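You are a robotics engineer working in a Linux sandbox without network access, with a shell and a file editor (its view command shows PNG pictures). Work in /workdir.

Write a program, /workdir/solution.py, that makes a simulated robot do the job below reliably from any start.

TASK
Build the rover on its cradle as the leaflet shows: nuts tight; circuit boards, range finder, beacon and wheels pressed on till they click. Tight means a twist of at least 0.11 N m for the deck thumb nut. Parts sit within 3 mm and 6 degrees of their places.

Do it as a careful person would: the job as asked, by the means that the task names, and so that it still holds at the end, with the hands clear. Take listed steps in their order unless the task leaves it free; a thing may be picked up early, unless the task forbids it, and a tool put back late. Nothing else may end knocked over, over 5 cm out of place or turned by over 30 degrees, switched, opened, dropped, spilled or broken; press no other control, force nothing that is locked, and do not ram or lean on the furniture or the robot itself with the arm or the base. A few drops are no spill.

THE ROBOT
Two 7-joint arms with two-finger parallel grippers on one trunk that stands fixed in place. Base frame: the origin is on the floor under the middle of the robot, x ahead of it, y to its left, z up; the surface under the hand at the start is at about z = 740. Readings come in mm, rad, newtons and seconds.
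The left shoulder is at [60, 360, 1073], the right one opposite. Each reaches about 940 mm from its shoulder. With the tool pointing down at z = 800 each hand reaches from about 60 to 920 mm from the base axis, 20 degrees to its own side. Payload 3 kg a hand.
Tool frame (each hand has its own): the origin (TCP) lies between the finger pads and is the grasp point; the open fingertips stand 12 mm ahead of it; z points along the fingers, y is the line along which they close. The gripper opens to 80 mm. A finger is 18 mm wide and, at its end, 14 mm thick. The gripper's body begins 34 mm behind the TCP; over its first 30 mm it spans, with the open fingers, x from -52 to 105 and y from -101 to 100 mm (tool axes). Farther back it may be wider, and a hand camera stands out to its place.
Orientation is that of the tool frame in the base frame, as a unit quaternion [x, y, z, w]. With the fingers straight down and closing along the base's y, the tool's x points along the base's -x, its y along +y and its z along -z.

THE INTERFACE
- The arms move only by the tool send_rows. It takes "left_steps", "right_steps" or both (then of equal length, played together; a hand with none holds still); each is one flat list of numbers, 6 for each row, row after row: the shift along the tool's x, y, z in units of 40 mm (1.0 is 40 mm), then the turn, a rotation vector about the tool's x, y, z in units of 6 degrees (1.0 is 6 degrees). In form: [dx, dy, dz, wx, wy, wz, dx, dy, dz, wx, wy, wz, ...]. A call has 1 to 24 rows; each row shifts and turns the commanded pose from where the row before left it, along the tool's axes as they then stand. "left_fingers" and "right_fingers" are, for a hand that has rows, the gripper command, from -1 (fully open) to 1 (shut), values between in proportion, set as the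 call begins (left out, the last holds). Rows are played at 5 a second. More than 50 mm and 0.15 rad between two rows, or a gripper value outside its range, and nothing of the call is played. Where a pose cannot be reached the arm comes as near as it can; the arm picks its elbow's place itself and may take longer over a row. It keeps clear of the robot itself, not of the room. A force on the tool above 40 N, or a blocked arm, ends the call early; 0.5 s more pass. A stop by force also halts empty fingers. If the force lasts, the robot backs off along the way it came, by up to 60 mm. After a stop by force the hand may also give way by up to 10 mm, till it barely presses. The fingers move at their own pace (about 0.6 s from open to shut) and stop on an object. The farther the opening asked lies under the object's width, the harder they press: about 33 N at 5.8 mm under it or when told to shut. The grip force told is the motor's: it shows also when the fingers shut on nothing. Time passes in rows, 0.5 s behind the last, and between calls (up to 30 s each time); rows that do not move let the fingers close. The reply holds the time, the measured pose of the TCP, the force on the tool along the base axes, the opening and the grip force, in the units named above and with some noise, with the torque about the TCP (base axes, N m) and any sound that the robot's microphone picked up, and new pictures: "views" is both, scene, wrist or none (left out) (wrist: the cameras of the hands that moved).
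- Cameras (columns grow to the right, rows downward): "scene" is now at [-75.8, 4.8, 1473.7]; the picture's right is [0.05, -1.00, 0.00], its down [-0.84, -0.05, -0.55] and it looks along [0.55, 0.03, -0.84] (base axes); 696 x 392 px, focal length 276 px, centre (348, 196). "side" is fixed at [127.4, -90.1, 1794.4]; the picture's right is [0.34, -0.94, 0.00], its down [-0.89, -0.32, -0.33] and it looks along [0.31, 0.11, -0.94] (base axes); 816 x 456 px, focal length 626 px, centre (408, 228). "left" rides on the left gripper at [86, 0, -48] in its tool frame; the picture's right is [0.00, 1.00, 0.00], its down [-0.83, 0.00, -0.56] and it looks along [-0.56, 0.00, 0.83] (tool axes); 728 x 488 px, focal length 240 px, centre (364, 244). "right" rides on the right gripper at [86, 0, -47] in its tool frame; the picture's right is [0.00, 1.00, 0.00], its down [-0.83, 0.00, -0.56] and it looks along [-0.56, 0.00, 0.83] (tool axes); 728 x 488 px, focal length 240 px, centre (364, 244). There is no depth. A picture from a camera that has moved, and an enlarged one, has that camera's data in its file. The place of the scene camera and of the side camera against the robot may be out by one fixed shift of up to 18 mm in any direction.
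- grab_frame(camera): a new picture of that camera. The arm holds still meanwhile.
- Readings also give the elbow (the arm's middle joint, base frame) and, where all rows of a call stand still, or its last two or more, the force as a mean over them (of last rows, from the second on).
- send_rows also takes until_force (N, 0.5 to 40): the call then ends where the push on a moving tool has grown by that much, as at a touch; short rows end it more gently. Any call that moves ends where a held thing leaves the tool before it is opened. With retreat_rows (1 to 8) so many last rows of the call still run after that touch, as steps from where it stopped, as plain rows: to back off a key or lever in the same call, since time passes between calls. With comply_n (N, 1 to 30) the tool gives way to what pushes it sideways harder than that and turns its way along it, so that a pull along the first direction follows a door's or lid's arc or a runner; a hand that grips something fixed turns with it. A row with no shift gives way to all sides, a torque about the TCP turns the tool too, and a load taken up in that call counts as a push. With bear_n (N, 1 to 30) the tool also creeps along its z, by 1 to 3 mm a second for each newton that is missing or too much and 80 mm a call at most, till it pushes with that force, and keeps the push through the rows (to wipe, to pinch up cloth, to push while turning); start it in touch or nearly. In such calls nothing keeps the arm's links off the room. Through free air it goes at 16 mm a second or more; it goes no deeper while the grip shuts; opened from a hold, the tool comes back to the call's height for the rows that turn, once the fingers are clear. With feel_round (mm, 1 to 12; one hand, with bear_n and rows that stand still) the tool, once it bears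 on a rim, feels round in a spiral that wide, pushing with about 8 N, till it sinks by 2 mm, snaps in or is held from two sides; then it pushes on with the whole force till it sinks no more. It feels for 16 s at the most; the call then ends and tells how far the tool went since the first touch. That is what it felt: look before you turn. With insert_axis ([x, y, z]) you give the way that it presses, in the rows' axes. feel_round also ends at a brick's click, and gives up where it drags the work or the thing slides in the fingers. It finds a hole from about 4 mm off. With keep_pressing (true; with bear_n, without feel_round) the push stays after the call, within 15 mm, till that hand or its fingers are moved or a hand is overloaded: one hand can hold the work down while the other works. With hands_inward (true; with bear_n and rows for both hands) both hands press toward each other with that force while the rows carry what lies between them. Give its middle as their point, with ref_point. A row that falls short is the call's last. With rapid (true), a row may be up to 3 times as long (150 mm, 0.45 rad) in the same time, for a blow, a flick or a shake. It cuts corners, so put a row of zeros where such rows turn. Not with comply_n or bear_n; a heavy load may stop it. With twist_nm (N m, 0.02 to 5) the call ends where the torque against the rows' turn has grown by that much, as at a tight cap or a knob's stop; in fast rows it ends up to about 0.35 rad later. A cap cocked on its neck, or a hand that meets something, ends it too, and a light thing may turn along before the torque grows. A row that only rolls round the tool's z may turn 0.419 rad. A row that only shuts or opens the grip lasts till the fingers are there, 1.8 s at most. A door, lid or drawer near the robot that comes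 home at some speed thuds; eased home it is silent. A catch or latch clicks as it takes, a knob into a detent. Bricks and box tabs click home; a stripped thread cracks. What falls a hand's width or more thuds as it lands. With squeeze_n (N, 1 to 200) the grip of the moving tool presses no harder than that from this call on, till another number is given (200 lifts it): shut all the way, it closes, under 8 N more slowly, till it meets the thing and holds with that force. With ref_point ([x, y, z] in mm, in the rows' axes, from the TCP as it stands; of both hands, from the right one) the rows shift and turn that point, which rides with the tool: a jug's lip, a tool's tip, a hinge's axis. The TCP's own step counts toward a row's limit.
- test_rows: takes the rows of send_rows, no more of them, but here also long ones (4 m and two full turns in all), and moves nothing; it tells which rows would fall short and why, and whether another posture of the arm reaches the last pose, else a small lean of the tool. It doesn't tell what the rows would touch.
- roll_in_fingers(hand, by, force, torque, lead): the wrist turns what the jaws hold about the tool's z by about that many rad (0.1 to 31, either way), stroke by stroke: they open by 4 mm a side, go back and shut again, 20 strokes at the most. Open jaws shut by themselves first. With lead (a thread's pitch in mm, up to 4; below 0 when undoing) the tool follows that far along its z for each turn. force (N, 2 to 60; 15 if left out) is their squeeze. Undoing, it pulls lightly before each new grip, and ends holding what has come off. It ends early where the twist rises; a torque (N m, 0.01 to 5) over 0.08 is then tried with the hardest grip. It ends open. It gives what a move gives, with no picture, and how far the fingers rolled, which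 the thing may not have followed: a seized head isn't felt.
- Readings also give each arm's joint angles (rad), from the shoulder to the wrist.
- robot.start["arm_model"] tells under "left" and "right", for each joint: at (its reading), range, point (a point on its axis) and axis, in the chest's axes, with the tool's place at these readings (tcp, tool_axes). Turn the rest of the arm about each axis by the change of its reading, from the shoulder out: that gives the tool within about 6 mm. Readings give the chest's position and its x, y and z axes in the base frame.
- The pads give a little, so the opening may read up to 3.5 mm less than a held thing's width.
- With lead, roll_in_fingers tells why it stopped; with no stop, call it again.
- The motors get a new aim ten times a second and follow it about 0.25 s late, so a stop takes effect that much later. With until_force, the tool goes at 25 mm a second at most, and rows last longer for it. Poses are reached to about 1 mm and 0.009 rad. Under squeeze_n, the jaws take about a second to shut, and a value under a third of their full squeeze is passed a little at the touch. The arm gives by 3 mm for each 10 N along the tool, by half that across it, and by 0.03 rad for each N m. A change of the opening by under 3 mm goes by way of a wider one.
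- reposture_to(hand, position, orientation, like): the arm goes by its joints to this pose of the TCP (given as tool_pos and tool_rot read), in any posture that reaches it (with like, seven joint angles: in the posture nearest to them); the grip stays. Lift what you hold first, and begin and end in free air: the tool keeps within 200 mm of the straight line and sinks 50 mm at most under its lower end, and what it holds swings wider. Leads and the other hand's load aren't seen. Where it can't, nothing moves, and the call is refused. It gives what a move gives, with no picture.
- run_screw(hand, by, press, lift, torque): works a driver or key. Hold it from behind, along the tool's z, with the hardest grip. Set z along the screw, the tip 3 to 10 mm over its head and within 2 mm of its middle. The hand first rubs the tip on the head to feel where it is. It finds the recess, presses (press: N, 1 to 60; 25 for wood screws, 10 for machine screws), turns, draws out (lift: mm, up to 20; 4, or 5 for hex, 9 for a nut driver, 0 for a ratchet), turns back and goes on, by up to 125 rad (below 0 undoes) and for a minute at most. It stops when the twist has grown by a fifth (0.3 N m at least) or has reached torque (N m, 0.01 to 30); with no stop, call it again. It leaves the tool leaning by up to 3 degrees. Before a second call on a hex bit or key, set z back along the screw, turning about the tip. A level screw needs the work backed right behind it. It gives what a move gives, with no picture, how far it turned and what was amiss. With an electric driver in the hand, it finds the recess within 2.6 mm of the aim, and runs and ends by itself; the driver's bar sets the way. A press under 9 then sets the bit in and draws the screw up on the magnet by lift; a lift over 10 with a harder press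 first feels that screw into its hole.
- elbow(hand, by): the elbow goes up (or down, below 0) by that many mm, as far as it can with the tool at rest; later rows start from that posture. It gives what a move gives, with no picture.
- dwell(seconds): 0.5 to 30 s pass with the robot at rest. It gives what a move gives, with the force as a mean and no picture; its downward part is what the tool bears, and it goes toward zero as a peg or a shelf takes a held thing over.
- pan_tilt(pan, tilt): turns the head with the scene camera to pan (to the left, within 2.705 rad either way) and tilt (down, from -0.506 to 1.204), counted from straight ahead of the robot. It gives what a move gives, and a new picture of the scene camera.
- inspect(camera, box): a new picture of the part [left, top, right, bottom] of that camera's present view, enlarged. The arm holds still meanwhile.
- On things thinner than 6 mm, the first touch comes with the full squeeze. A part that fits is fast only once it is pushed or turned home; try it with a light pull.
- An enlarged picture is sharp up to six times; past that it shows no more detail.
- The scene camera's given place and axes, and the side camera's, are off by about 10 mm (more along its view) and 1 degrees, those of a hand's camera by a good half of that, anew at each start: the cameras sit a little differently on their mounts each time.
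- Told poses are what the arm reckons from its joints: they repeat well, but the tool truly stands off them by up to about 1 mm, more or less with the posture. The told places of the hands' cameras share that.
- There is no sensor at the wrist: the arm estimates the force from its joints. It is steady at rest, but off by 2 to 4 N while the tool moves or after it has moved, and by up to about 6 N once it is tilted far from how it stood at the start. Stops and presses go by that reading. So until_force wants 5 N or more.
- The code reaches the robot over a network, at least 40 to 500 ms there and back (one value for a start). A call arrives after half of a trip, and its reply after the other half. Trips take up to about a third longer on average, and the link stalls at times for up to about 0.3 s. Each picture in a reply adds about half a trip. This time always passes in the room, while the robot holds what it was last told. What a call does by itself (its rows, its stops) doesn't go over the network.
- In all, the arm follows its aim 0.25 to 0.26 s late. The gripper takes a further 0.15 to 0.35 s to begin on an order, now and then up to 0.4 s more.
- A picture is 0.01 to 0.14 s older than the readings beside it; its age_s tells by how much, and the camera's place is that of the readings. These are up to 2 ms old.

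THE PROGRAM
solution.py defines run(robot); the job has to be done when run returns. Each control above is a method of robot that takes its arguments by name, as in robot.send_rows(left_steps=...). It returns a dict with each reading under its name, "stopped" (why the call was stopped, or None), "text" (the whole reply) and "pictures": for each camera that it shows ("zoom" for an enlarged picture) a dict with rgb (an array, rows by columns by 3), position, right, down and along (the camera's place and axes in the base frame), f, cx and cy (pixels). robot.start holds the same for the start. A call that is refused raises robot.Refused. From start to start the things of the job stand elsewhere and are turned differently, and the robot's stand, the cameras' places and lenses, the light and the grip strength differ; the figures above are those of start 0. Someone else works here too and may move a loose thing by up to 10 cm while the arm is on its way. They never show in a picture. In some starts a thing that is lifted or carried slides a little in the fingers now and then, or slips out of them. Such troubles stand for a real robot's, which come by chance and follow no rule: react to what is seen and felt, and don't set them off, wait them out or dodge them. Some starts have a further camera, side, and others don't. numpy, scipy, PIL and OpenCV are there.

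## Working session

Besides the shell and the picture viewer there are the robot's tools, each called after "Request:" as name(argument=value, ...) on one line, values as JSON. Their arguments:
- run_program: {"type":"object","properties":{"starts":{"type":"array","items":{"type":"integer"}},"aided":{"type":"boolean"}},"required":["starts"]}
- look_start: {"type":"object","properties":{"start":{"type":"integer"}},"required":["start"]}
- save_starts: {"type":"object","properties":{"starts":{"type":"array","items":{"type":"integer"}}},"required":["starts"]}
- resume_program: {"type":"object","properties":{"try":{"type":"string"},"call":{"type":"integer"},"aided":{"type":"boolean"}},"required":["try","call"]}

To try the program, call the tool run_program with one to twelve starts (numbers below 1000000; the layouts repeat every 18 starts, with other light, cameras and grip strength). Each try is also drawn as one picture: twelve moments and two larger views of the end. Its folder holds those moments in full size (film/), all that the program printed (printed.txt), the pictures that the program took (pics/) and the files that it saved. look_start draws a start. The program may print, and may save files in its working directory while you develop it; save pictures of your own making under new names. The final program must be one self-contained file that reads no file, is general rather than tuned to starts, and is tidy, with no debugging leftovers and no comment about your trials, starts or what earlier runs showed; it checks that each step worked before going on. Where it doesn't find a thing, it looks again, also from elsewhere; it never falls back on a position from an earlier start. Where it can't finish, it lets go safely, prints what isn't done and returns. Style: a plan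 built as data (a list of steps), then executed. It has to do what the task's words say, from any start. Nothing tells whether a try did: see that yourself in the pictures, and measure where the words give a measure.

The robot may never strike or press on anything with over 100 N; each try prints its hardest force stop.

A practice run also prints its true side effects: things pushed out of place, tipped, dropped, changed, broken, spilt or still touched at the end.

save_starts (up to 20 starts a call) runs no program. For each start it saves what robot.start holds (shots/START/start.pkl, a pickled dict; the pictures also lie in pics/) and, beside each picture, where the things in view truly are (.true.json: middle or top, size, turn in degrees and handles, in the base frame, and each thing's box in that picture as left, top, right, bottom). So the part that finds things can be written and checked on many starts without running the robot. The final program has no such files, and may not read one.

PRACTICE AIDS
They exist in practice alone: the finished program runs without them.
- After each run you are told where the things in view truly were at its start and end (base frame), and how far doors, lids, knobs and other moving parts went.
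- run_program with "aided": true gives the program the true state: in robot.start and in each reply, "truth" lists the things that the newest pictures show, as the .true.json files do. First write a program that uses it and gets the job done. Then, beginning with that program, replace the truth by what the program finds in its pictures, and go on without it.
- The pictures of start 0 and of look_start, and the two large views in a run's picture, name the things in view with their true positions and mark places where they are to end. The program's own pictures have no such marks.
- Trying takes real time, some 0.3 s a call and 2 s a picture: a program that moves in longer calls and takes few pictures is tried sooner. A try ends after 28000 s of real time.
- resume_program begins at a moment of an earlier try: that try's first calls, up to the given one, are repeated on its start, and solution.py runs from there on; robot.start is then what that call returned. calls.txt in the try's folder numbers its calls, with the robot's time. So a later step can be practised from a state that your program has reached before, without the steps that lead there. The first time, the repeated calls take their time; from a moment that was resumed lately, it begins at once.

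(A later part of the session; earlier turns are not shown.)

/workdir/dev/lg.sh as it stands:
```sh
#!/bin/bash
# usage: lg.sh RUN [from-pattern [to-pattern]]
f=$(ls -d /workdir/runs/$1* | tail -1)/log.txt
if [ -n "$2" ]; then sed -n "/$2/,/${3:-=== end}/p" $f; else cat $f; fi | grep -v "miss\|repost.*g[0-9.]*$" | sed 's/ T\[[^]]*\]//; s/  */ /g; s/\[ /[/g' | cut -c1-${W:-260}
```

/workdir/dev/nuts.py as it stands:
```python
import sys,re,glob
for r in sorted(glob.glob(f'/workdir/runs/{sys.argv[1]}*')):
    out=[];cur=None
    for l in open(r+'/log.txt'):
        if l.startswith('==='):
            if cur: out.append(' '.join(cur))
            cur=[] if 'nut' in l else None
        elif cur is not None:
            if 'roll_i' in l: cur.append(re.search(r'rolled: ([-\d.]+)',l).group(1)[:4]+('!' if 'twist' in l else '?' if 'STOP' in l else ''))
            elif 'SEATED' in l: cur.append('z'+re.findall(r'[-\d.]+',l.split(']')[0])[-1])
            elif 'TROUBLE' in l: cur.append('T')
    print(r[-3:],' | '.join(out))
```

```bash
cd /workdir; for s in 102 104 107 109; do echo "## $s"; W=200 dev/lg.sh 015_start$s "=== left wheel" | grep -E "===|until_force': 8|until_force': 25|short|refit wheel|SEATED|TROUBLE|refit .* motor|plan" | head -40; done
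```

```text
## 102
=== left wheel after call 395 real 3173s cpu 78s
 plan left wheel direct=True w=59 take [589.8 104.52 779.27] [180. -0.2 90.3] leave [581.79 17.24 789.29] [179.6 -0.8 89.4] q=[0.58 0.66 -0. 1.91 -0.03 0.58 -0.98] 0.1s
 plan left wheel direct=True w=59 take [590.14 104.12 779.28] [180. -0.2 90.1] leave [581.79 17.24 789.29] [179.6 -0.8 89.4] q=[0.58 0.66 -0. 1.91 -0.03 0.58 -0.98] 0.1s
 refit wheel v[399, 401] s=0.47 d=[0.03 -0.08 1.62] [0. -0.9 0. ]
#403 1259s send_r l 1 {'until_force': 8} -> [589.4, 104.2, 779.7] F[0.3, -1.1, -1.5] w65.6 g0.0
 refit wheel v[408] s=0.45 d=[0.01 -0.28 -0.47] [0.1 0.1 0. ]
 refit left motor v[408] s=0.00 d=[0. 0. 0.] [0. 0. 0.]
 refit wheel v[410] s=0.43 d=[-0.01 0.06 -0.03] [-0.3 -0.1 0.2]
 refit left motor v[408, 410] s=0.49 d=[-0.21 -0.26 0.24] [0.1 0.1 0.1]
#412 1270s send_r l 8 {'until_force': 8} -> [580.8, 23.6, 788.3] F[-0.3, 0.7, -0.4] w59.0 g20.8 STOP<row 6 (left hand): the force on the tool changed by as much as was asked>
 short 6.66 off [0.26 -0.01 0.05] [0.2 -0.1 -0.3]
 refit wheel v[415] s=0.45 d=[-0. -0.03 -0.04] [0.4 0. -0. ]
 refit left motor v[415] s=0.00 d=[0. 0. 0.] [0. 0. 0.]
 refit wheel v[417] s=0.43 d=[0. 0.04 0.03] [0.1 0.2 0.3]
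 refit left motor v[415, 417] s=0.49 d=[-0.04 -0.19 0.13] [0. 0.1 0.1]
#419 1280s send_r l 9 {'until_force': 8} -> [580.3, 17.4, 788.9] F[0.6, 1.7, -0.9] w59.0 g21.3 heard: snap STOP<row 9 (left hand): the force on the tool changed by as much as was asked> KEY heard
 refit left motor v[422] s=0.61 d=[-0.09 -0.02 -0. ] [-0. -0. 0.]
 refit wheel v[422] s=0.54 d=[0.11 0.33 0.08] [-0.9 -0.2 -0.2]
 SEATED [0.11 0.33 0.08] [-0.9 0. -0.2]
=== right wheel after call 422 real 3260s cpu 83s
 plan right wheel direct=True w=59 take [590.54 -203.7 782.41] [180. 10.3 -89.9] leave [579.86 -120.28 788.91] [180. 9.2 -90.1] q=[0.43 0.54 0. 2.15 0.37 0.41 -1.48] 0.2s
 plan right wheel direct=True w=59 take [589.61 -206.36 781.46] [180. 10.4 -90. ] leave [579.86 -120.28 788.91] [180. 9.2 -90.1] q=[0.43 0.54 0. 2.15 0.37 0.41 -1.48] 0.1s
 refit wheel v[426, 428] s=0.45 d=[-0.03 -0.1 0.23] [0. -2.8 -0. ]
#430 1296s send_r r 1 {'until_force': 8} -> [589.5, -206.5, 781.7] F[-0.8, 2.8, -0.5] w65.6 g0.0
 refit wheel v[435] s=0.41 d=[-0.04 0.11 -1.15] [-0.1 -0.1 0.1]
 refit right motor v[435] s=0.59 d=[-0. 0.07 0.03] [-0. 0. -0.]
 refit wheel v[437] s=0.40 d=[-0.01 0.13 -0.04] [-0.1 0.3 -0.1]
 refit right motor v[435, 437] s=0.55 d=[0. 0.08 0.13] [-0. 0.1 -0. ]
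#439 1308s send_r r 8 {'until_force': 8} -> [580.0, -119.9, 790.9] F[2.2, 0.1, -2.6] w59.0 g21.0 heard: snap STOP<row 8 (right hand): the force on the tool changed by as much as was asked> KEY heard
 refit right motor v[442] s=0.60 d=[-0.28 -0.02 -0. ] [0. -0. -0.]
 refit wheel v[442] s=0.54 d=[0.07 -0.73 -0.14] [1.5 -0.5 -0.2]
 SEATED [0.07 -0.73 -0.14] [1.5 -0. -0.2]
=== end real 3333s cpu 86s
## 104
=== left wheel after call 453 real 3390s cpu 100s
 plan right wheel direct=True w=59 take [741.12 2.48 780.04] [-180. 0. -89.8] leave [732.08 -82.52 789.89] [-179.8 0.5 -90.1] q=[0.39 0.92 0. 1.41 0.01 0.81 -1.18] 0.1s
 plan right wheel direct=True w=59 take [742.56 2.47 780.12] [-180. 0.4 -90.1] leave [732.08 -82.52 789.89] [-179.8 0.5 -90.1] q=[0.39 0.92 0. 1.41 0.01 0.81 -1.18] 0.1s
 refit wheel v[456, 458] s=0.48 d=[-0.02 0.08 1.04] [-0.1 0.3 -0. ]
#460 1520s send_r r 1 {'until_force': 8} -> [741.9, 2.8, 780.8] F[0.6, 3.4, 2.2] w65.7 g0.0
 refit wheel v[465] s=0.51 d=[0.03 0.18 -0.71] [-0.7 -0.1 -0.1]
 refit left motor v[465] s=0.00 d=[0. 0. 0.] [0. 0. 0.]
 refit wheel v[467] s=0.46 d=[0.02 0.13 0.41] [2.1 0.1 0.1]
 refit left motor v[465, 467] s=0.00 d=[0. 0. 0.] [0. 0. 0.]
#469 1534s send_r r 8 {'until_force': 8} -> [731.8, -83.8, 788.9] F[3.1, 5.1, 1.7] w59.0 g23.4 heard: snap STOP<row 8 (right hand): the force on the tool changed by as much as was asked> KEY heard
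 refit left motor v[472] s=0.00 d=[0. 0. 0.] [0. 0. 0.]
 refit wheel v[472] s=0.53 d=[0.21 -1.96 -0.25] [-2.8 1.8 -0.1]
 SEATED [0.21 -1.96 -0.25] [-2.8 -0. -0.1]
=== right wheel after call 472 real 3451s cpu 103s
 plan right wheel direct=True w=59 take [741.47 -304.35 780.07] [180. -0.5 -90. ] leave [732.56 -220.3 789.09] [-180. -0.2 -89.3] q=[0.2 0.81 -0. 1.62 -0. 0.71 -1.37] 0.1s
 plan right wheel direct=True w=59 take [742.33 -305.33 779.98] [-180. 0.3 -90.1] leave [732.56 -220.3 789.09] [-180. -0.2 -89.3] q=[0.2 0.81 -0. 1.62 -0. 0.71 -1.37] 0.1s
 refit wheel v[476, 478] s=0.32 d=[-0.24 0.54 0.37] [-0.1 1.7 -0. ]
#480 1552s send_r r 1 {'until_force': 8} -> [741.5, -304.9, 780.2] F[1.3, 3.8, 0.6] w65.9 g0.1
 refit wheel v[485] s=0.43 d=[-0. -0.24 -0.29] [-0.8 0. 0.2]
 refit right motor v[485] s=0.57 d=[0.1 0.06 -0. ] [0. -0. -0.]
 refit wheel v[487] s=0.43 d=[-0. 0.02 -0.01] [-0.1 0.2 0. ]
 refit right motor v[485, 487] s=0.51 d=[0.03 -0.14 -0.12] [0. -0.1 0. ]
#489 1567s send_r r 8 {'until_force': 8} -> [732.4, -217.9, 789.6] F[2.7, -3.1, -1.2] w59.0 g22.8 heard: snap KEY heard
 refit right motor v[492] s=0.62 d=[-0.18 0.09 -0. ] [0. -0. -0.1]
 refit wheel v[492] s=0.54 d=[-0.19 -0.31 -0.04] [1.3 0.2 -0.3]
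 SEATED [-0.19 -0.31 -0.04] [1.3 0. -0.3]
=== end real 3525s cpu 106s
## 107
=== left wheel after call 359 real 3172s cpu 76s
 plan right wheel direct=True w=59 take [690.02 3.59 779.81] [-180. -0.1 -90. ] leave [680.53 -83.43 788.77] [179.5 0.7 -90.6] q=[0.42 0.79 0. 1.66 0.02 0.7 -1.16] 0.1s
 plan right wheel direct=True w=59 take [690.1 2.35 779.84] [-180. 0.2 -90.3] leave [680.53 -83.43 788.77] [179.5 0.7 -90.6] q=[0.42 0.79 0. 1.66 0.02 0.7 -1.16] 0.1s
 refit wheel v[363, 365] s=0.47 d=[-0.02 -0.2 2.12] [-0. 3.2 0.1]
#367 1221s send_r r 1 {'until_force': 8} -> [690.1, 2.7, 780.6] F[2.5, -0.8, -0.9] w66.0 g0.1
 refit wheel v[372] s=0.54 d=[-0.02 0.23 -1.34] [-0.2 0.2 -0.3]
 refit left motor v[372] s=0.00 d=[0. 0. 0.] [0. 0. 0.]
 refit wheel v[374] s=0.49 d=[-0.02 -0.46 -0.07] [-0.6 0.3 0.1]
 refit left motor v[372, 374] s=0.00 d=[0. 0. 0.] [0. 0. 0.]
#376 1232s send_r r 8 {'until_force': 8} -> [681.1, -84.0, 790.6] F[1.5, 4.0, 0.3] w58.8 g41.3 heard: snap KEY heard
 refit left motor v[379] s=0.00 d=[0. 0. 0.] [0. 0. 0.]
 refit wheel v[379] s=0.52 d=[-0.21 -0.31 0.19] [-1.5 1.2 0.4]
 SEATED [-0.21 -0.31 0.19] [-1.5 0. 0.4]
=== right wheel after call 379 real 3233s cpu 79s
 plan right wheel direct=True w=59 take [691.4 -303.19 779.98] [-180. -0.3 -90. ] leave [678.92 -220.15 790.58] [179.8 -0.1 -90.4] q=[0.22 0.68 -0. 1.86 -0. 0.61 -1.34] 0.1s
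 plan right wheel direct=True w=59 take [689.62 -304.68 780.17] [-180. -1.3 -90.3] leave [678.92 -220.15 790.58] [179.8 -0.1 -90.4] q=[0.22 0.68 -0. 1.86 -0. 0.61 -1.34] 0.1s
 refit wheel v[383, 385] s=0.48 d=[0.06 0.02 1.26] [-0. -3.8 0.2]
#387 1246s send_r r 1 {'until_force': 8} -> [689.0, -304.8, 780.8] F[1.5, 0.2, -0.7] w65.8 g0.0
 refit wheel v[392] s=0.53 d=[-0.01 -0.19 -0.56] [-0.7 0. 0.2]
 refit right motor v[392] s=0.00 d=[0. 0. 0.] [0. 0. 0.]
 refit wheel v[394] s=0.53 d=[-0. 0.1 -0.09] [-0.2 0.5 -0.1]
 refit right motor v[392, 394] s=0.52 d=[0.05 -0.04 -0. ] [-0. 0. 0.]
#396 1256s send_r r 8 {'until_force': 8} -> [679.3, -219.5, 789.5] F[3.2, -5.9, -2.9] w58.8 g41.8 heard: snap KEY heard
 refit right motor v[399] s=0.61 d=[0.01 0.08 -0. ] [0. -0. -0.]
 refit wheel v[399] s=0.55 d=[-0.13 -1.16 -0.29] [1.2 -1.6 -0.7]
 SEATED [-0.13 -1.16 -0.29] [1.2 0. -0.7]
=== end real 3298s cpu 82s
## 109
=== left wheel after call 363 real 3085s cpu 76s
 plan left wheel direct=True w=59 take [741.97 102.27 779.83] [180. -0.2 90.1] leave [728.81 15.55 790.03] [179.9 -0.9 89.6] q=[0.48 1.02 -0. 1.22 -0.02 0.91 -1.09] 0.1s
 plan left wheel direct=True w=59 take [739.3 102.32 779.87] [180. -0.4 90. ] leave [728.81 15.55 790.03] [179.9 -0.9 89.6] q=[0.48 1.02 -0. 1.22 -0.02 0.91 -1.09] 0.1s
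 refit wheel v[367, 369] s=0.48 d=[0.07 0.03 0.93] [-0. -2.8 -0. ]
#371 1206s send_r l 1 {'until_force': 8} -> [738.9, 103.2, 779.8] F[-1.9, -0.9, -2.0] w66.0 g0.1
 refit wheel v[376] s=0.49 d=[-0.05 -0.03 0.71] [0. -0.2 -0.1]
 refit left motor v[376] s=0.44 d=[0. 0.26 -0.08] [-0. -0. -0.]
 refit wheel v[378] s=0.41 d=[0.01 -0.02 0.03] [0.2 0.1 0.1]
 refit left motor v[376, 378] s=0.25 d=[0.19 0.22 -0.16] [-0. -0. -0.1]
#380 1218s send_r l 8 {'until_force': 8} -> [730.6, 16.5, 788.4] F[-0.2, 1.5, -1.6] w58.8 g41.7 heard: snap STOP<row 8 (left hand): the force on the tool changed by as much as was asked> KEY heard
 refit wheel v[383] s=0.24 d=[0.21 1.48 0.07] [-1.2 0.5 0.1]
 !! TROUBLE the part is not home
 plan left wheel direct=True w=59 take [729.72 16.04 789.58] [180. 0.6 89.2] leave [729.5 14.49 789.59] [179.7 -0.6 89.1] q=[0.48 1.02 -0. 1.22 -0.01 0.91 -1.1 ] 0.1s
 !! TROUBLE the part is not where it was
 plan right wheel direct=True w=59 take [738.71 -197.99 779.66] [180. -0.1 -89.8] leave [729.5 14.49 789.59] [-179.7 0.6 -90.9] q=[0.51 1.07 0. 1.12 0.01 0.94 -1.05] 0.1s
 plan right wheel direct=True w=59 take [739.25 -199.29 779.71] [180. 0.3 -89.9] leave [729.5 14.49 789.59] [-179.7 0.6 -90.9] q=[0.51 1.07 0. 1.12 0.01 0.94 -1.05] 0.1s
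 refit wheel v[406, 408] s=0.42 d=[0.14 0.3 1.06] [0. -2.2 -0.1]
#410 1273s send_r r 1 {'until_force': 8} -> [738.9, -198.9, 780.4] F[-0.4, 0.7, 0.0] w65.5 g0.1
 refit wheel v[417] s=0.46 d=[-0.05 0.49 1.89] [10.3 -0.1 0.2]
 !! TROUBLE stopped in row 2 (right hand): the force on the tool passed its limit at 51 N (the readings are from after the stop); the commanded pose is now the measured one
 refit wheel v[424] s=0.35 d=[0.02 0.34 1. ] [0.4 0.3 -0.2]
 refit wheel v[424] s=0.39 d=[-0.03 -0.02 0.15] [0.2 -0.2 0.1]
 plan right wheel direct=True w=59 take [739.9 -198.61 790.59] [-180. 0.8 -90.1] leave [729.5 14.49 789.59] [-179.7 0.6 -90.9] q=[0.51 1.07 0. 1.12 0.01 0.94 -1.05] 0.1s
 !! TROUBLE the part is not where it was
 plan NONE wheel [735.27 -231.58 764.15] [180. 12.1 -93.4]
 !! TROUBLE no grip is within reach
 plan NONE wheel [735.27 -231.58 764.15] [-180. 12.1 -93.4]
 !! TROUBLE no grip is within reach
 plan NONE wheel [735.5 -231.66 763.92] [-180. 12.1 -93.2]
 !! TROUBLE no grip is within reach
 plan NONE wheel [735.5 -231.66 763.92] [-180. 12.1 -93.2]
 !! TROUBLE no grip is within reach
 plan NONE wheel [735.5 -231.66 763.92] [-180. 12.1 -93.2]
 !! TROUBLE no grip is within reach
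 plan NONE wheel [735.17 -231.43 763.88] [-180. 12.1 -93.2]
 !! TROUBLE no grip is within reach
 plan NONE wheel [735.17 -231.43 763.88] [-180. 12.1 -93.2]
 !! TROUBLE no grip is within reach
 plan NONE wheel [735.17 -231.43 763.88] [-180. 12.1 -93.2]
 !! TROUBLE no grip is within reach
```

```bash
cd /workdir; cat dev/nutz.py; python3 dev/nutz.py 015; python3 dev/nuts.py 015
```

```text
import sys,re,glob
num=lambda s:[float(x) for x in re.findall(r'-?\d+\.?\d*',s)]
for r in sorted(glob.glob(f'/workdir/runs/{sys.argv[1]}*')):
    cur=None
    for l in open(r+'/log.txt'):
        if l.startswith('===') or 'TROUBLE' in l:
            if cur and len(cur)>2: print(r[-3:],' '.join(cur[:8]))
            cur=[] if 'nut' in l else None
        elif cur is not None:
            if 'plan ' in l and 'leave' in l: z0=num(l.split('leave')[1])[2]; cur=[l.split()[1][0]+f'{z0:.0f}']
            elif 'roll_i' in l or 'feel_round' in l:
                p=num(l.split('->')[1]); cur.append(f'{p[2]-z0:+.1f}(F{p[5]:.0f})'+(re.search(r'rolled: ([-\d.]+)',l).group(1)[:4] if 'roll_i' in l else '')+('!' if 'twist' in l else ''))
100 l821 +5.0(F0) +2.2(F0)17.9 +1.0(F1)18.8 +1.0(F0)1.11! +1.1(F-0)0.03!
100 l819 +3.4(F2) +0.4(F-1)18.5 -2.1(F2)18.8 -2.6(F0)0.83! -2.7(F0)0.03!
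100 l816 +6.5(F1) +5.0(F-0)18.3 +3.7(F1)18.8 +3.5(F-1)0.83! +3.6(F0)0.03!
101 l820 +4.5(F-2) +2.8(F-1)18.8 +0.2(F-1)15.7 -0.3(F-1)3.64! -0.1(F0)0.38!
101 l815 +4.0(F5) +0.8(F-1)17.8 -0.6(F0)15.7 -0.6(F0)4.25! -0.6(F0)0.01!
102 l820 +4.9(F-1) +3.6(F-1)17.9 +3.5(F-0)18.8 +3.3(F-0)3.89! +3.3(F-2)0.03!
102 r814 +4.5(F-1) +2.9(F1)19.1 +0.2(F-0)18.8 +0.3(F1)0.22! +0.3(F1)0.03!
102 r816 +5.4(F-0) +2.9(F-1)18.1 +0.9(F-1)18.8 +1.2(F-0)1.11! +1.2(F-2)0.01!
102 r815 +5.6(F0) +3.1(F-1)18.1 +1.9(F-1)18.8 +2.1(F-1)2.98! +2.1(F-2)0.01!
103 l821 +3.4(F0) +2.6(F0)18.5 +1.9(F2)15.7 +2.1(F0)3.64! +2.4(F-1)4.57!
103 l815 +5.3(F0) +3.4(F2)19.5 +1.9(F2)15.7 +1.9(F-2)3.21! +2.1(F-1)0.87!
103 l815 +5.3(F0) +1.9(F-1)19.8 +1.0(F0)15.7 +1.0(F0)2.35! +1.6(F-1)1.41!
103 l816 +4.3(F-1) +1.5(F-2)19.7 -0.3(F1)15.7 -0.6(F1)2.35! -0.4(F3)1.06!
104 r816 +3.4(F2) +0.8(F-0)19.0 -0.8(F1)15.5 -1.5(F1)3.91! -1.4(F2)0.03!
104 r815 +4.7(F0) +3.0(F1)18.3 +1.7(F1)15.7 +1.2(F1)4.10! +1.2(F1)0.03!
104 r815 +4.3(F-0) +2.7(F1)20.2 +2.2(F-1)15.7 +2.0(F2)1.95! +1.9(F1)0.03!
104 r815 +3.5(F0) +1.6(F0)20.0 +1.4(F1)15.7 +1.5(F1)2.35! +1.6(F0)0.03!
105 r818 +3.7(F2) +2.0(F0)19.0 -0.4(F0)15.7 -0.6(F0)3.64! -0.7(F-1)0.52!
105 r820 +3.7(F-1) +2.1(F-0)19.0 +0.9(F0)15.7 +0.8(F-0)3.96! +0.8(F-0)0.38!
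105 r815 +5.1(F-0) +3.2(F-0)18.8 +0.8(F-0)15.7 -1.1(F-1)5.39! +9.2(F1)2.79 +8.9(F-0)0.0 +8.9(F-1)0.0
107 r815 +4.1(F0) +1.4(F0)19.3 -0.2(F-1)15.5 -0.7(F-0)3.21! -0.7(F-0)0.03!
107 r820 +4.2(F-0) +3.3(F-0)19.1 +1.5(F1)15.7 +1.1(F-1)3.21! +1.0(F-0)0.03!
107 r816 +4.0(F-1) +1.7(F0)18.3 -1.2(F0)15.7 -1.5(F-0)4.10! -1.8(F0)1.58!
107 r815 +6.0(F1) +4.5(F1)17.1 +3.1(F-0)15.5 +2.7(F-2)5.44! +2.7(F-1)0.03!
108 r815 +3.7(F2) +0.8(F-1)19.1 -1.4(F0)15.7 -1.8(F1)3.03! -1.7(F1)0.03!
108 r815 +4.0(F1) +4.6(F1)17.8 +3.5(F1)15.5 +3.3(F3)4.55! +3.4(F1)0.03!
108 l816 +4.0(F-3) +2.0(F0)18.1 +0.1(F0)15.7 -0.2(F-3)4.10! -0.2(F-1)0.03!
108 r815 +4.5(F2) +3.0(F2)19.5 +1.4(F1)15.7 +0.8(F-0)2.37! +0.7(F1)0.03!
109 r819 +3.3(F0) +1.9(F-0)16.2 +0.2(F-0)15.7 -0.6(F-0)6.35! -0.4(F0)0.03!
109 r815 +5.1(F2) +3.4(F-0)20.2 +1.4(F-2)15.7 +1.2(F-1)1.86! +1.1(F-1)0.03!
109 r816 +4.3(F-0) +2.4(F0)16.9 +0.6(F-0)15.7 +1.1(F-0)5.27! +1.3(F0)0.03!
109 r816 +3.4(F0) +3.0(F0)18.1 +2.0(F0)15.7 +1.2(F-0)3.92! +1.3(F-1)0.01!
110 r816 +4.5(F-1) +6.0(F-1)19.8 +7.6(F-2)15.7 +7.4(F-1)2.25! +7.4(F-3)0.03!
110 r816 +4.7(F1) +6.0(F-1)17.2 +7.7(F-1)15.7 +8.1(F-1)15.7 +8.1(F-3)15.7 +8.1(F-2)15.7 +7.7(F-3)15.7
100 17.9 18.8 1.11! 0.03! z-0.16 | 18.5 18.8 0.83! 0.03! z0.07 | 18.3 18.8 0.83! 0.03! z0.15 | T
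101 18.8 15.7 3.64! 0.38! z-0.23 | 17.8 15.7 4.25! 0.01! z0.5 | T T T T T T T T T T T T
102 17.9 18.8 3.89! 0.03! z-0.25 | 19.1 18.8 0.22! 0.03! z0.69 | 18.1 18.8 1.11! 0.01! z0.47 | 18.1 18.8 2.98! 0.01! z0.41
103 18.5 15.7 3.64! 4.57! z0.14 | 19.5 15.7 3.21! 0.87! z-0.12 | 19.8 15.7 2.35! 1.41! z0.05 | 19.7 15.7 2.35! 1.06! z-0.15
104 19.0 15.5 3.91! 0.03! z-0.45 | 18.3 15.7 4.10! 0.03! z-0.2 | 20.2 15.7 1.95! 0.03! z0.41 | 20.0 15.7 2.35! 0.03! z0.14
105 19.0 15.7 3.64! 0.52! z0.47 | 19.0 15.7 3.96! 0.38! z0.3 | 18.8 15.7 5.39! 2.79? 0.0? 0.0? 0.0? 0.0? 0.0? 0.0? 0.0? 0.0? 0.0? 0.0? 0.0? 0.0? 0.0? 0.0? T T T 3.66? 0.0? 0.0? 0.0? 0.0? 0.0? 0.0? 0.0? 0.0? 0.0? 0.0? 0.0? 0.0? 0.0? 0.0? 0.0? 0.0? 0.0? T T T T T T T T T
106 
107 19.3 15.5 3.21! 0.03! z0.15 | 19.1 15.7 3.21! 0.03! z-0.28 | 18.3 15.7 4.10! 1.58! z-0.21 | 17.1 15.5 5.44! 0.03! z-0.27
108 19.1 15.7 3.03! 0.03! z-0.29 | 17.8 15.5 4.55! 0.03! z-0.55 | 18.1 15.7 4.10! 0.03! z0.47 | 19.5 15.7 2.37! 0.03! z-0.07
109 16.2 15.7 6.35! 0.03! z0.35 | 20.2 15.7 1.86! 0.03! z-0.33 | 16.9 15.7 5.27! 0.03! z-0.53 | 18.1 15.7 3.92! 0.01! z0.36
110 19.8 15.7 2.25! 0.03! z-0.06 | 17.2 15.7 15.7 15.7 15.7 15.7 T T 14.3? 0.0? 0.0? 0.0? 0.0? 0.0? T 4.18? 0.0? 0.0? 0.0? 0.0? 0.0? T T T T T T T T T
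111 
```

```bash
cd /workdir; f=runs/015_start105/log.txt; grep -n "===" $f; W=330 dev/lg.sh 015_start105 "=== .* nut" | grep -B3 -A3 "roll_i" | head -70
```

```text
21:=== battery after call 25 real 103s cpu 19s
60:=== left motor after call 44 real 163s cpu 22s
114:=== right motor after call 72 real 233s cpu 28s
154:=== rear left spacer after call 92 real 289s cpu 31s
194:=== rear right spacer after call 112 real 359s cpu 34s
233:=== front left spacer after call 131 real 414s cpu 37s
272:=== front right spacer after call 150 real 475s cpu 40s
311:=== deck after call 169 real 535s cpu 45s
351:=== rear left nut after call 189 real 593s cpu 49s
395:=== rear right nut after call 214 real 1153s cpu 52s
438:=== front left nut after call 238 real 1635s cpu 55s
1010:=== end real 4773s cpu 462s
#206 339s send_r r 1 -> [657.3, 38.5, 828.7] F[-0.6, 0.2, 0.1] w19.2 g26.5
#207 341s send_r r 7 {'until_force': 8} -> [656.9, 38.7, 822.6] F[-0.5, 0.0, 0.5] w19.2 g26.1 STOP<row 7 (right hand): the force on the tool changed by as much as was asked>
#208 348s send_r r 5 {'bear_n': 8, 'insert_axis': [0.0, -0.01, 1.0], 'feel_round': 3} -> [657.5, 39.6, 821.6] F[-4.9, -2.3, 2.3] w19.2 g25.6 the right tool went since the first touch: [0.5, 0.9, -1.0] STOP<row 5 (right hand): it sank and bears again, or is held from two sides>
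#209 411s roll_i r {'by': 31, 'force': 20, 'torque': 0.17, 'lead': 0.8} -> [657.3, 38.9, 819.9] F[-0.6, -0.4, 0.0] w31.2 g0.0 fingers rolled: 19.024 strokes: 7 KEY fingers rolled KEY strokes
#210 471s roll_i r {'by': 31, 'force': 20, 'torque': 0.17, 'lead': 0.8} -> [657.2, 38.2, 817.5] F[-1.4, -0.3, 0.3] w31.0 g0.0 fingers rolled: 15.708 strokes: 6 KEY fingers rolled KEY strokes
#211 505s roll_i r {'by': 31, 'force': 20, 'torque': 0.17, 'lead': 0.8} -> [656.9, 38.9, 817.3] F[-0.9, -0.3, 0.0] w30.0 g0.2 fingers rolled: 3.648 strokes: 4 STOP<the twist at the wrist rose to the torque asked for> KEY fingers rolled KEY strokes
#212 519s roll_i r {'by': 31, 'force': 20, 'torque': 0.17, 'lead': 0.8} -> [657.0, 38.8, 817.2] F[-0.5, -0.6, -0.7] w31.0 g0.0 fingers rolled: 0.524 strokes: 2 STOP<the twist at the wrist rose to the torque asked for> KEY fingers rolled KEY strokes
#213 520s send_r r 2 -> [657.3, 38.0, 862.2] F[-1.0, -0.8, -1.1] w31.0 g0.0
 rover v[214] s=0.75 d=[-0.33 0.5 -0.25] [0. -0.1 -0.5] at [580.28 -0.57 775.21] [-0.1 -0. -0.6]
 refit deck v[214] s=0.77 d=[-0. 0.05 -0.02] [-0. -0. -0.]
--
#230 542s send_r r 1 -> [655.8, -41.9, 829.3] F[-0.2, -0.3, -0.4] w18.9 g25.7
#231 544s send_r r 7 {'until_force': 8} -> [655.9, -42.1, 824.2] F[-0.9, -1.2, 0.5] w18.9 g26.1 STOP<row 6 (right hand): the force on the tool changed by as much as was asked>
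#232 549s send_r r 5 {'bear_n': 8, 'insert_axis': [0.01, -0.0, 1.0], 'feel_round': 3} -> [656.2, -41.8, 824.2] F[-0.7, -0.5, -0.7] w18.9 g25.9 the right tool went since the first touch: [0.3, 0.3, 0.0] STOP<row 5 (right hand): it sank and bears again, or is held from two sides>
#233 612s roll_i r {'by': 31, 'force': 20, 'torque': 0.17, 'lead': 0.8} -> [656.3, -41.0, 822.6] F[-0.7, -0.2, -0.5] w30.1 g0.0 fingers rolled: 19.024 strokes: 7 KEY fingers rolled KEY strokes
#234 672s roll_i r {'by': 31, 'force': 20, 'torque': 0.17, 'lead': 0.8} -> [655.9, -41.6, 821.4] F[-0.6, -0.3, 0.4] w30.8 g0.0 fingers rolled: 15.708 strokes: 6 KEY fingers rolled KEY strokes
#235 707s roll_i r {'by': 31, 'force': 20, 'torque': 0.17, 'lead': 0.8} -> [655.9, -41.8, 821.3] F[0.2, -0.3, -0.1] w29.8 g0.0 fingers rolled: 3.962 strokes: 4 STOP<the twist at the wrist rose to the torque asked for> KEY fingers rolled KEY strokes
#236 721s roll_i r {'by': 31, 'force': 20, 'torque': 0.17, 'lead': 0.8} -> [656.0, -41.6, 821.3] F[-0.3, -0.6, -0.2] w29.8 g0.1 fingers rolled: 0.384 strokes: 2 STOP<the twist at the wrist rose to the torque asked for> KEY fingers rolled KEY strokes
#237 722s send_r r 2 -> [655.6, -41.3, 866.6] F[-0.7, -1.1, 0.1] w29.8 g0.0
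 rover v[238] s=0.53 d=[0.21 -0.28 0.16] [-0.1 -0.1 0.1] at [580.41 -0.81 775.23] [-0.2 -0.1 -0.6]
 refit deck v[238] s=0.66 d=[0.05 0.08 -0.01] [0. 0. -0.]
--
#254 745s send_r r 1 -> [505.3, 40.1, 825.9] F[-0.3, -0.1, 0.8] w18.8 g25.9
#255 747s send_r r 7 {'until_force': 8} -> [505.3, 39.9, 820.8] F[0.4, -0.5, 0.0] w18.8 g26.0 STOP<row 6 (right hand): the force on the tool changed by as much as was asked>
#256 753s send_r r 5 {'bear_n': 8, 'insert_axis': [0.02, -0.0, 1.0], 'feel_round': 3} -> [504.2, 38.7, 820.3] F[-1.3, 1.3, -0.1] w18.8 g25.6 the right tool went since the first touch: [-0.9, -1.4, -0.4] STOP<row 5 (right hand): it sank and bears again, or is held from two sides>
#257 816s roll_i r {'by': 31, 'force': 20, 'torque': 0.17, 'lead': 0.8} -> [504.2, 39.0, 818.4] F[-1.2, 0.1, -0.2] w30.0 g0.0 fingers rolled: 18.85 strokes: 7 KEY fingers rolled KEY strokes
#258 877s roll_i r {'by': 31, 'force': 20, 'torque': 0.17, 'lead': 0.8} -> [504.0, 38.7, 816.0] F[-1.0, -0.7, -0.5] w31.0 g0.1 fingers rolled: 15.708 strokes: 6 KEY fingers rolled KEY strokes
#259 922s roll_i r {'by': 31, 'force': 20, 'torque': 0.17, 'lead': 0.8} -> [504.6, 39.4, 814.1] F[-0.9, -1.8, -1.3] w31.0 g0.1 fingers rolled: 5.393 strokes: 6 STOP<the twist at the wrist rose to the torque asked for> KEY fingers rolled KEY strokes
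#260 957s roll_i r {'by': 31, 'force': 20, 'torque': 0.17, 'lead': 0.8} -> [505.1, 39.5, 824.4] F[-0.2, -0.9, 1.0] w79.5 g0.0 fingers rolled: 2.793 strokes: 2 STOP<the force on the tool changed by as much as was asked> KEY fingers rolled KEY strokes
#261 962s roll_i r {'by': 31, 'force': 20, 'torque': 0.17, 'lead': 0.8} -> [503.6, 39.4, 824.1] F[-0.7, -0.1, -0.1] w0.0 g20.5 fingers rolled: 0.0 strokes: 0 STOP<the jaws are shut, and hold nothing> KEY fingers rolled KEY strokes
#262 964s roll_i r {'by': 31, 'force': 20, 'torque': 0.17, 'lead': 0.8} -> [503.6, 39.4, 824.1] F[-1.2, -0.4, -0.6] w0.0 g20.8 fingers rolled: 0.0 strokes: 0 STOP<the jaws are shut, and hold nothing> KEY fingers rolled KEY strokes
 short 8.54 off [-1.66 -0.5 -0.01] [0.7 -1.3 2.2]
#263 965s send_r r 1 -> [503.9, 39.5, 827.0] F[-0.7, -1.4, -0.2] w0.0 g20.1
#264 966s send_r r 2 -> [505.7, 39.5, 862.2] F[-0.4, -0.9, -0.9] w0.0 g20.6
--
#268 971s send_r r 3 -> [496.1, 5.5, 853.3] F[-0.4, -0.7, -0.6] w0.0 g20.1
#269 974s send_r r 7 {'until_force': 8} -> [495.6, 5.5, 840.7] F[-0.3, -1.6, 0.0] w0.0 g20.7
#270 995s send_r r 5 {'bear_n': 8, 'insert_axis': [-0.08, 0.07, 0.99], 'feel_round': 3} -> [494.6, 8.3, 770.5] F[-2.8, -5.3, 8.5] w0.0 g20.4 the right tool went since the first touch: [-2.1, 1.3, -0.7]
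#271 997s roll_i r {'by': 31, 'force': 20, 'torque': 0.17, 'lead': 0.8} -> [493.4, 7.5, 770.5] F[-0.5, -1.9, -0.5] w0.0 g20.4 fingers rolled: 0.0 strokes: 0 STOP<the jaws are shut, and hold nothing> KEY fingers rolled KEY strokes
#272 1000s roll_i r {'by': 31, 'force': 20, 'torque': 0.17, 'lead': 0.8} -> [493.4, 7.5, 770.6] F[-0.6, -2.3, -0.3] w0.0 g20.6 fingers rolled: 0.0 strokes: 0 STOP<the jaws are shut, and hold nothing> KEY fingers rolled KEY strokes
#273 1002s roll_i r {'by': 31, 'force': 20, 'torque': 0.17, 'lead': 0.8} -> [493.4, 7.5, 770.6] F[-0.9, -2.4, -0.1] w0.0 g20.8 fingers rolled: 0.0 strokes: 0 STOP<the jaws are shut, and hold nothing> KEY fingers rolled KEY strokes
#274 1004s roll_i r {'by': 31, 'force': 20, 'torque': 0.17, 'lead': 0.8} -> [493.4, 7.5, 770.6] F[-0.9, -2.4, -0.3] w0.0 g20.8 fingers rolled: 0.0 strokes: 0 STOP<the jaws are shut, and hold nothing> KEY fingers rolled KEY strokes
#275 1007s roll_i r {'by': 31, 'force': 20, 'torque': 0.17, 'lead': 0.8} -> [493.4, 7.5, 770.6] F[-0.7, -2.3, -0.2] w0.0 g20.6 fingers rolled: 0.0 strokes: 0 STOP<the jaws are shut, and hold nothing> KEY fingers rolled KEY strokes
#276 1009s roll_i r {'by': 31, 'force': 20, 'torque': 0.17, 'lead': 0.8} -> [493.4, 7.5, 770.6] F[-0.7, -2.1, -0.3] w0.0 g20.1 fingers rolled: 0.0 strokes: 0 STOP<the jaws are shut, and hold nothing> KEY fingers rolled KEY strokes
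 short -72.90 off [-3.06 2.22 -0.38] [0.3 -1. -1. ]
#277 1014s send_r r 22 -> [492.4, 7.7, 854.4] F[-0.5, -1.3, -0.7] w0.0 g20.8
#278 1016s send_r r 2 -> [493.6, 5.3, 890.0] F[-0.1, -0.1, -1.5] w0.0 g20.9
--
#282 1020s send_r r 3 -> [509.3, 24.2, 839.0] F[-0.1, -0.9, -1.4] w0.0 g20.7
#283 1022s send_r r 6 {'until_force': 8} -> [508.7, 24.4, 826.6] F[-0.9, -1.6, -0.2] w0.0 g20.2
#284 1029s send_r r 5 {'bear_n': 8, 'insert_axis': [-0.18, -0.22, 0.96], 'feel_round': 3} -> [511.8, 25.9, 783.7] F[-0.9, -0.8, 0.5] w0.0 g20.4 the right tool went since the first touch: [2.3, 0.0, -13.6] STOP<row 5 (right hand): it sank and bears again, or is held from two sides>
#285 1031s roll_i r {'by': 31, 'force': 20, 'torque': 0.17, 'lead': 0.8} -> [511.9, 25.9, 783.8] F[-0.8, -1.3, 0.3] w0.0 g20.6 fingers rolled: 0.0 strokes: 0 STOP<the jaws are shut, and hold nothing> KEY fingers rolled KEY strokes
#286 1034s roll_i r {'by': 31, 'force': 20, 'torque': 0.17, 'lead': 0.8} -> [511.9, 25.9, 783.8] F[-0.9, -0.9, 0.1] w0.0 g20.4 fingers rolled: 0.0 strokes: 0 STOP<the jaws are shut, and hold nothing> KEY fingers rolled KEY strokes
#287 1036s roll_i r {'by': 31, 'force': 20, 'torque': 0.17, 'lead': 0.8} -> [511.9, 25.9, 783.8] F[-0.9, -0.9, 0.1] w0.0 g20.6 fingers rolled: 0.0 strokes: 0 STOP<the jaws are shut, and hold nothing> KEY fingers rolled KEY strokes
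#288 1038s roll_i r {'by': 31, 'force': 20, 'torque': 0.17, 'lead': 0.8} -> [511.9, 25.9, 783.8] F[-0.8, -1.1, 0.3] w0.0 g20.1 fingers rolled: 0.0 strokes: 0 STOP<the jaws are shut, and hold nothing> KEY fingers rolled KEY strokes
#289 1040s roll_i r {'by': 31, 'force': 20, 'torque': 0.17, 'lead': 0.8} -> [511.9, 25.9, 783.8] F[-0.8, -1.4, 0.5] w0.0 g20.3 fingers rolled: 0.0 strokes: 0 STOP<the jaws are shut, and hold nothing> KEY fingers rolled KEY strokes
#290 1043s roll_i r {'by': 31, 'force': 20, 'torque': 0.17, 'lead': 0.8} -> [511.9, 25.9, 783.8] F[-0.7, -1.4, 0.5] w0.0 g20.4 fingers rolled: 0.0 strokes: 0 STOP<the jaws are shut, and hold nothing> KEY fingers rolled KEY strokes
 short -46.54 off [2.67 1.33 0.14] [0.4 -9. -0.5]
#291 1047s send_r r 15 -> [512.3, 25.9, 841.2] F[0.2, -1.3, -0.4] w0.0 g21.3
 !! TROUBLE the part does not go in
--
#345 1149s send_r r 1 -> [504.6, 40.4, 827.4] F[-0.2, -0.7, -1.6] w18.8 g25.9
#346 1151s send_r r 7 {'until_force': 8} -> [505.9, 40.1, 815.0] F[-0.1, -1.4, -1.2] w18.8 g25.7
#347 1158s send_r r 5 {'bear_n': 8, 'insert_axis': [0.0, 0.01, 1.0], 'feel_round': 3} -> [504.4, 38.4, 776.0] F[-2.2, -2.0, 2.4] w18.8 g27.0 the right tool went since the first touch: [-1.9, -2.7, -6.6] STOP<row 5 (right hand): it sank and bears again, or is held from two sides>
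#348 1179s roll_i r {'by': 31, 'force': 20, 'torque': 0.17, 'lead': 0.8} -> [503.2, 41.0, 776.2] F[-0.4, -1.1, -1.0] w0.0 g20.6 fingers rolled: 3.665 strokes: 2 STOP<the grip shut on nothing> KEY fingers rolled KEY strokes
#349 1182s roll_i r {'by': 31, 'force': 20, 'torque': 0.17, 'lead': 0.8} -> [503.2, 41.0, 776.2] F[-0.7, -0.6, -1.3] w0.0 g20.7 fingers rolled: 0.0 strokes: 0 STOP<the jaws are shut, and hold nothing> KEY fingers rolled KEY strokes
#350 1184s roll_i r {'by': 31, 'force': 20, 'torque': 0.17, 'lead': 0.8} -> [503.2, 41.0, 776.2] F[-0.8, -0.8, -1.1] w0.0 g20.6 fingers rolled: 0.0 strokes: 0 STOP<the jaws are shut, and hold nothing> KEY fingers rolled KEY strokes
#351 1186s roll_i r {'by': 31, 'force': 20, 'torque': 0.17, 'lead': 0.8} -> [503.2, 41.0, 776.2] F[0.0, -0.5, -1.2] w0.0 g20.3 fingers rolled: 0.0 strokes: 0 STOP<the jaws are shut, and hold nothing> KEY fingers rolled KEY strokes
#352 1189s roll_i r {'by': 31, 'force': 20, 'torque': 0.17, 'lead': 0.8} -> [503.2, 41.0, 776.2] F[-0.2, -0.6, -1.4] w0.0 g20.0 fingers rolled: 0.0 strokes: 0 STOP<the jaws are shut, and hold nothing> KEY fingers rolled KEY strokes
#353 1191s roll_i r {'by': 31, 'force': 20, 'torque': 0.17, 'lead': 0.8} -> [503.2, 41.0, 776.2] F[0.0, -0.2, -1.0] w0.0 g20.1 fingers rolled: 0.0 strokes: 0 STOP<the jaws are shut, and hold nothing> KEY fingers rolled KEY strokes
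```

```bash
cd /workdir; grep -h "REFUSED" runs/015*/log.txt | cut -d' ' -f2- | sort | uniq -c | cut -c1-400; grep -ho "heard: [a-z ,]*" runs/015*/log.txt | sort | uniq -c; grep -h TROUBLE runs/015*/log.txt | sed 's/[0-9]\+/N/g' | cut -c1-120 | sort | uniq -c | sort -rn; W=220 dev/lg.sh 015_start103 "=== beacon" "=== range" | head -70
```

```text
     24 reposture_to REFUSED reposture_to was refused: it found no way there; nothing moved
     30 heard: snap 
     36    !! TROUBLE no grip is within reach
     24    !! TROUBLE reposture_to was refused: it found no way there; nothing moved
     12    !! TROUBLE the part does not stay put
      8    !! TROUBLE the part is not where it was
      7    !! TROUBLE the part is not to be found
      6    !! TROUBLE the part does not go in
      5    !! TROUBLE the part does not sit right in the fingers
      4    !! TROUBLE the part has moved
      2    !! TROUBLE stopped in row N (right hand): the held thing left the tool; the commanded pose is now the measured one
      1    !! TROUBLE the part is not home
      1    !! TROUBLE the part could not be brought to its place
      1    !! TROUBLE the grip missed
      1    !! TROUBLE stopped in row N (right hand): the force on the tool passed its limit at N N (the readings are from after 
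      1    !! TROUBLE stopped in row N (left hand): the held thing left the tool; the commanded pose is now the measured one
      1    !! TROUBLE stopped (left hand): the held thing left the tool; the commanded pose is now the measured one
=== beacon after call 335 real 3148s cpu 71s
 plan left beacon direct=True w=22 take [466.87 239.53 767.86] [-180. 0. 179.2] leave [590.87 -1.41 822.49] [180. -0.1 134.6] q=[0.6 0.63 -0. 1.85 -0. 0.67 -0.2 ] 0.2s
 spot beacon v[338] | 0.54 [464.13 239.5 746.68] [0.7 -1.8 -0.1]
 plan left beacon direct=True w=22 take [464.12 239.53 767.86] [180. 0. 179.7] leave [590.87 -1.41 822.49] [180. -0.1 134.6] q=[0.6 0.63 -0. 1.85 -0. 0.67 -0.2 ] 0.2s
#339 1250s send_r l 3 -> [464.4, 239.2, 808.3] F[2.3, 2.8, 0.9] w30.0 g0.1
 refit beacon v[338, 340] s=0.48 d=[-1.28 -0.18 4.02] [0.9 -4.3 -3.3]
#341 1252s send_r l 1 -> [463.5, 239.4, 793.8] F[2.3, 0.2, -1.3] w30.0 g0.1
#342 1253s send_r l 1 {'until_force': 8} -> [462.2, 239.2, 772.0] F[1.2, 2.3, 0.6] w30.0 g0.1
#343 1254s send_r l 1 {'left_fingers': 1.0} -> [462.1, 239.3, 771.5] F[0.9, 2.7, 0.1] w20.0 g44.2
#344 1256s send_r l 3 -> [462.1, 239.6, 831.9] F[0.0, 2.7, -0.8] w20.0 g44.3
#346 1259s send_r l 1 -> [590.2, -0.6, 869.0] F[1.3, 1.2, -0.8] w20.0 g44.2
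 refit beacon v[347] s=0.42 d=[-0.43 0. -1.11] [2.5 -0.1 0.1]
 rover v[347] s=0.61 d=[0.19 -0.76 1.09] [0.1 -0. 0.1] at [525.24 -1.59 775.98] [0.1 0.1 -0.2]
 refit deck v[347] s=0.68 d=[0.21 0.07 -0.07] [-0. 0. -0.2]
#348 1260s send_r l 2 -> [591.1, -0.9, 838.4] F[0.3, 0.6, 1.7] w20.0 g44.4
 refit beacon v[349] s=0.35 d=[0.52 -0.38 2. ] [-6.4 -5.9 0.2]
 rover v[347, 349] s=0.55 d=[0.06 -0. -0.21] [-0. -0. 0.] at [525.31 -1.59 775.77] [0.1 0.1 -0.2]
 refit deck v[347, 349] s=0.60 d=[0.05 -0.03 -0.1 ] [-0. -0.1 0. ]
#350 1262s send_r l 2 -> [593.0, -1.6, 832.8] F[0.7, 0.2, 0.6] w20.0 g44.0
#351 1264s send_r l 7 {'until_force': 8} -> [592.3, -3.1, 825.4] F[0.2, 2.7, 1.0] w20.0 g43.6 STOP<row 7 (left hand): the force on the tool changed by as much as was asked>
#352 1272s send_r l 5 {'bear_n': 20, 'insert_axis': [-0.12, 0.03, 0.99], 'feel_round': 3} -> [590.3, -2.7, 825.0] F[-1.1, 2.1, 4.2] w20.0 g44.0 the left tool went since the first touch: [-2.1, 0.4, 0.1] STOP<row 5 (left 
 short 2.96 off [-2.5 -0.06 0.03] [-0.6 -1.5 0.3]
#353 1274s send_r l 6 {'until_force': 25} -> [590.8, -3.0, 824.6] F[-4.5, 5.9, 14.9] w20.0 g44.2
 short 2.56 off [-2. -0.36 0.03] [-0.8 -1.6 0.4]
#354 1276s send_r l 3 -> [590.6, -3.2, 828.0] F[1.1, 3.3, -1.0] w20.0 g44.1
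#355 1277s send_r l 2 -> [593.7, -2.3, 869.7] F[-0.2, -0.3, -0.2] w20.0 g43.8
 refit beacon v[356] s=0.40 d=[-0.12 0.9 -1.72] [7.5 4.5 -0.4]
 rover v[356] s=0.62 d=[-1.22 0.31 -0.35] [-0.1 0.1 0. ] at [524.09 -1.28 775.42] [0. 0.2 -0.2]
 refit deck v[356] s=0.70 d=[-0.03 -0.03 -0.02] [-0. 0. 0.]
#357 1278s send_r l 2 -> [590.7, 0.1, 838.2] F[0.0, 1.0, 0.5] w20.0 g44.1
 refit beacon v[358] s=0.35 d=[-0.09 -0.54 1.75] [-7. -4.2 0.4]
 rover v[356, 358] s=0.59 d=[0.08 -0.1 0.02] [0. -0.1 0.1] at [524.17 -1.38 775.44] [0. 0.1 -0.1]
 refit deck v[356, 358] s=0.62 d=[-0.04 -0.01 0.02] [0. -0. 0.]
#359 1280s send_r l 2 -> [590.8, -2.8, 831.9] F[1.3, 2.5, 1.2] w20.0 g43.8
#360 1282s send_r l 7 {'until_force': 8} -> [591.2, -2.6, 825.2] F[0.6, 2.6, 1.4] w20.0 g44.0 STOP<row 7 (left hand): the force on the tool changed by as much as was asked>
#361 1289s send_r l 5 {'bear_n': 20, 'insert_axis': [-0.12, 0.03, 0.99], 'feel_round': 3} -> [590.1, -2.4, 824.9] F[-2.2, 3.7, 1.9] w20.0 g44.3 the left tool went since the first touch: [-1.0, 0.5, 0.0] STOP<row 5 (left 
 short 3.18 off [-1.53 -0.19 0.04] [-0.8 -1.8 0.3]
#362 1291s send_r l 6 {'until_force': 25} -> [590.5, -2.7, 824.5] F[-4.6, 6.3, 12.0] w20.0 g43.7
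 short 2.78 off [-1.13 -0.49 0.04] [-0.8 -1.8 0.3]
#363 1292s send_r l 3 -> [590.4, -3.0, 827.9] F[2.2, 4.2, -0.5] w20.0 g44.1
#364 1294s send_r l 2 -> [591.9, -1.4, 869.2] F[0.0, 1.9, -1.1] w20.0 g44.3
 refit beacon v[365] s=0.38 d=[-0.06 0.42 -1.86] [6. 4.8 -0.1]
 rover v[365] s=0.62 d=[-0.28 0.01 -0.09] [-0. 0. 0.2] at [523.89 -1.36 775.35] [0. 0.2 0.1]
 refit deck v[365] s=0.71 d=[0.01 0.05 -0.02] [-0. 0. -0.]
#366 1295s send_r l 2 -> [590.2, 0.0, 837.3] F[0.4, 1.7, 1.1] w20.0 g43.5
 refit beacon v[367] s=0.37 d=[0.05 -0.24 1.72] [-5.8 -4.9 0.3]
 rover v[365, 367] s=0.54 d=[0.2 0.02 0.21] [0. -0.1 0. ] at [524.1 -1.34 775.56] [0. 0.1 0.1]
 refit deck v[365, 367] s=0.59 d=[-0.02 -0.09 -0.01] [0.1 -0. 0.1]
#368 1297s send_r l 2 -> [591.7, -2.0, 833.0] F[1.0, 1.9, 1.0] w20.0 g43.9
#369 1299s send_r l 7 {'until_force': 8} -> [591.1, -2.2, 825.0] F[0.2, 2.4, 2.6] w20.0 g44.5 STOP<row 7 (left hand): the force on the tool changed by as much as was asked>
#370 1306s send_r l 5 {'bear_n': 20, 'insert_axis': [-0.11, 0.04, 0.99], 'feel_round': 3} -> [590.2, -2.2, 825.0] F[-0.4, 3.0, 2.2] w20.0 g43.9 the left tool went since the first touch: [-0.9, 0.1, 0.1] STOP<row 5 (left 
 short 2.93 off [-1.17 -0.31 0.03] [-0.6 -1.5 0.5]
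#371 1308s send_r l 7 {'until_force': 25} -> [590.7, -2.6, 824.5] F[-3.8, 6.2, 15.3] w20.0 g44.1
 short 2.43 off [-0.67 -0.71 0.03] [-0.7 -1.7 0.5]
#372 1310s send_r l 3 -> [590.5, -3.0, 827.8] F[-0.9, 1.8, 0.5] w20.0 g43.7
 !! TROUBLE the part does not go in
#373 1310s send_r l 2 -> [591.3, -1.9, 875.7] F[1.3, 2.6, -1.0] w20.0 g43.9
#375 1314s send_r l 2 -> [463.7, 239.9, 790.8] F[0.4, 2.0, -1.3] w20.0 g43.7
 refit beacon v[376] s=0.35 d=[-0.57 0.39 -1.46] [1.6 7.3 -0.3]
 refit beacon v[376] s=0.44 d=[1.07 0.49 -1.13] [1.2 0.7 0.6]
#377 1318s send_r l 12 {'until_force': 6} -> [460.9, 240.5, 770.3] F[3.0, 1.8, 0.7] w20.0 g44.0 STOP<row 12 (left hand): the force on the tool changed by as much as was asked>
#378 1319s send_r l 1 {'left_fingers': 0.32} -> [461.0, 240.5, 770.3] F[0.6, 0.9, 0.2] w27.0 g0.1
#379 1320s send_r l 2 -> [461.0, 243.5, 815.3] F[0.8, 1.2, -0.1] w27.0 g0.1
 plan left beacon direct=True w=22 take [463.31 239.79 768.44] [180. 0. -180.] leave [590.02 -1.63 823.08] [179.9 -0.1 134.9] q=[0.6 0.63 -0. 1.85 -0. 0.67 -0.19] 0.2s
#381 1324s send_r l 8 {'left_fingers': 0.28} -> [462.9, 240.0, 878.0] F[2.1, 1.2, 0.3] w29.0 g0.1
 spot beacon v[382] | 0.52 [463.38 240.42 747.24] [0.9 -2.4 2.1]
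 plan left beacon direct=True w=22 take [463.61 240.22 768.44] [-180. 0. -179.8] leave [590.02 -1.63 823.08] [179.9 -0.1 134.9] q=[0.6 0.63 -0. 1.85 -0. 0.67 -0.19] 0.2s
#383 1326s send_r l 3 -> [464.0, 240.1, 809.0] F[1.7, 1.8, 1.9] w29.0 g0.2
 refit beacon v[382, 384] s=0.50 d=[-1.21 -0.1 3.02] [0.4 -4.6 -5.1]
#385 1327s send_r l 1 -> [461.7, 240.3, 793.8] F[1.4, 0.0, 0.7] w29.0 g0.1
```

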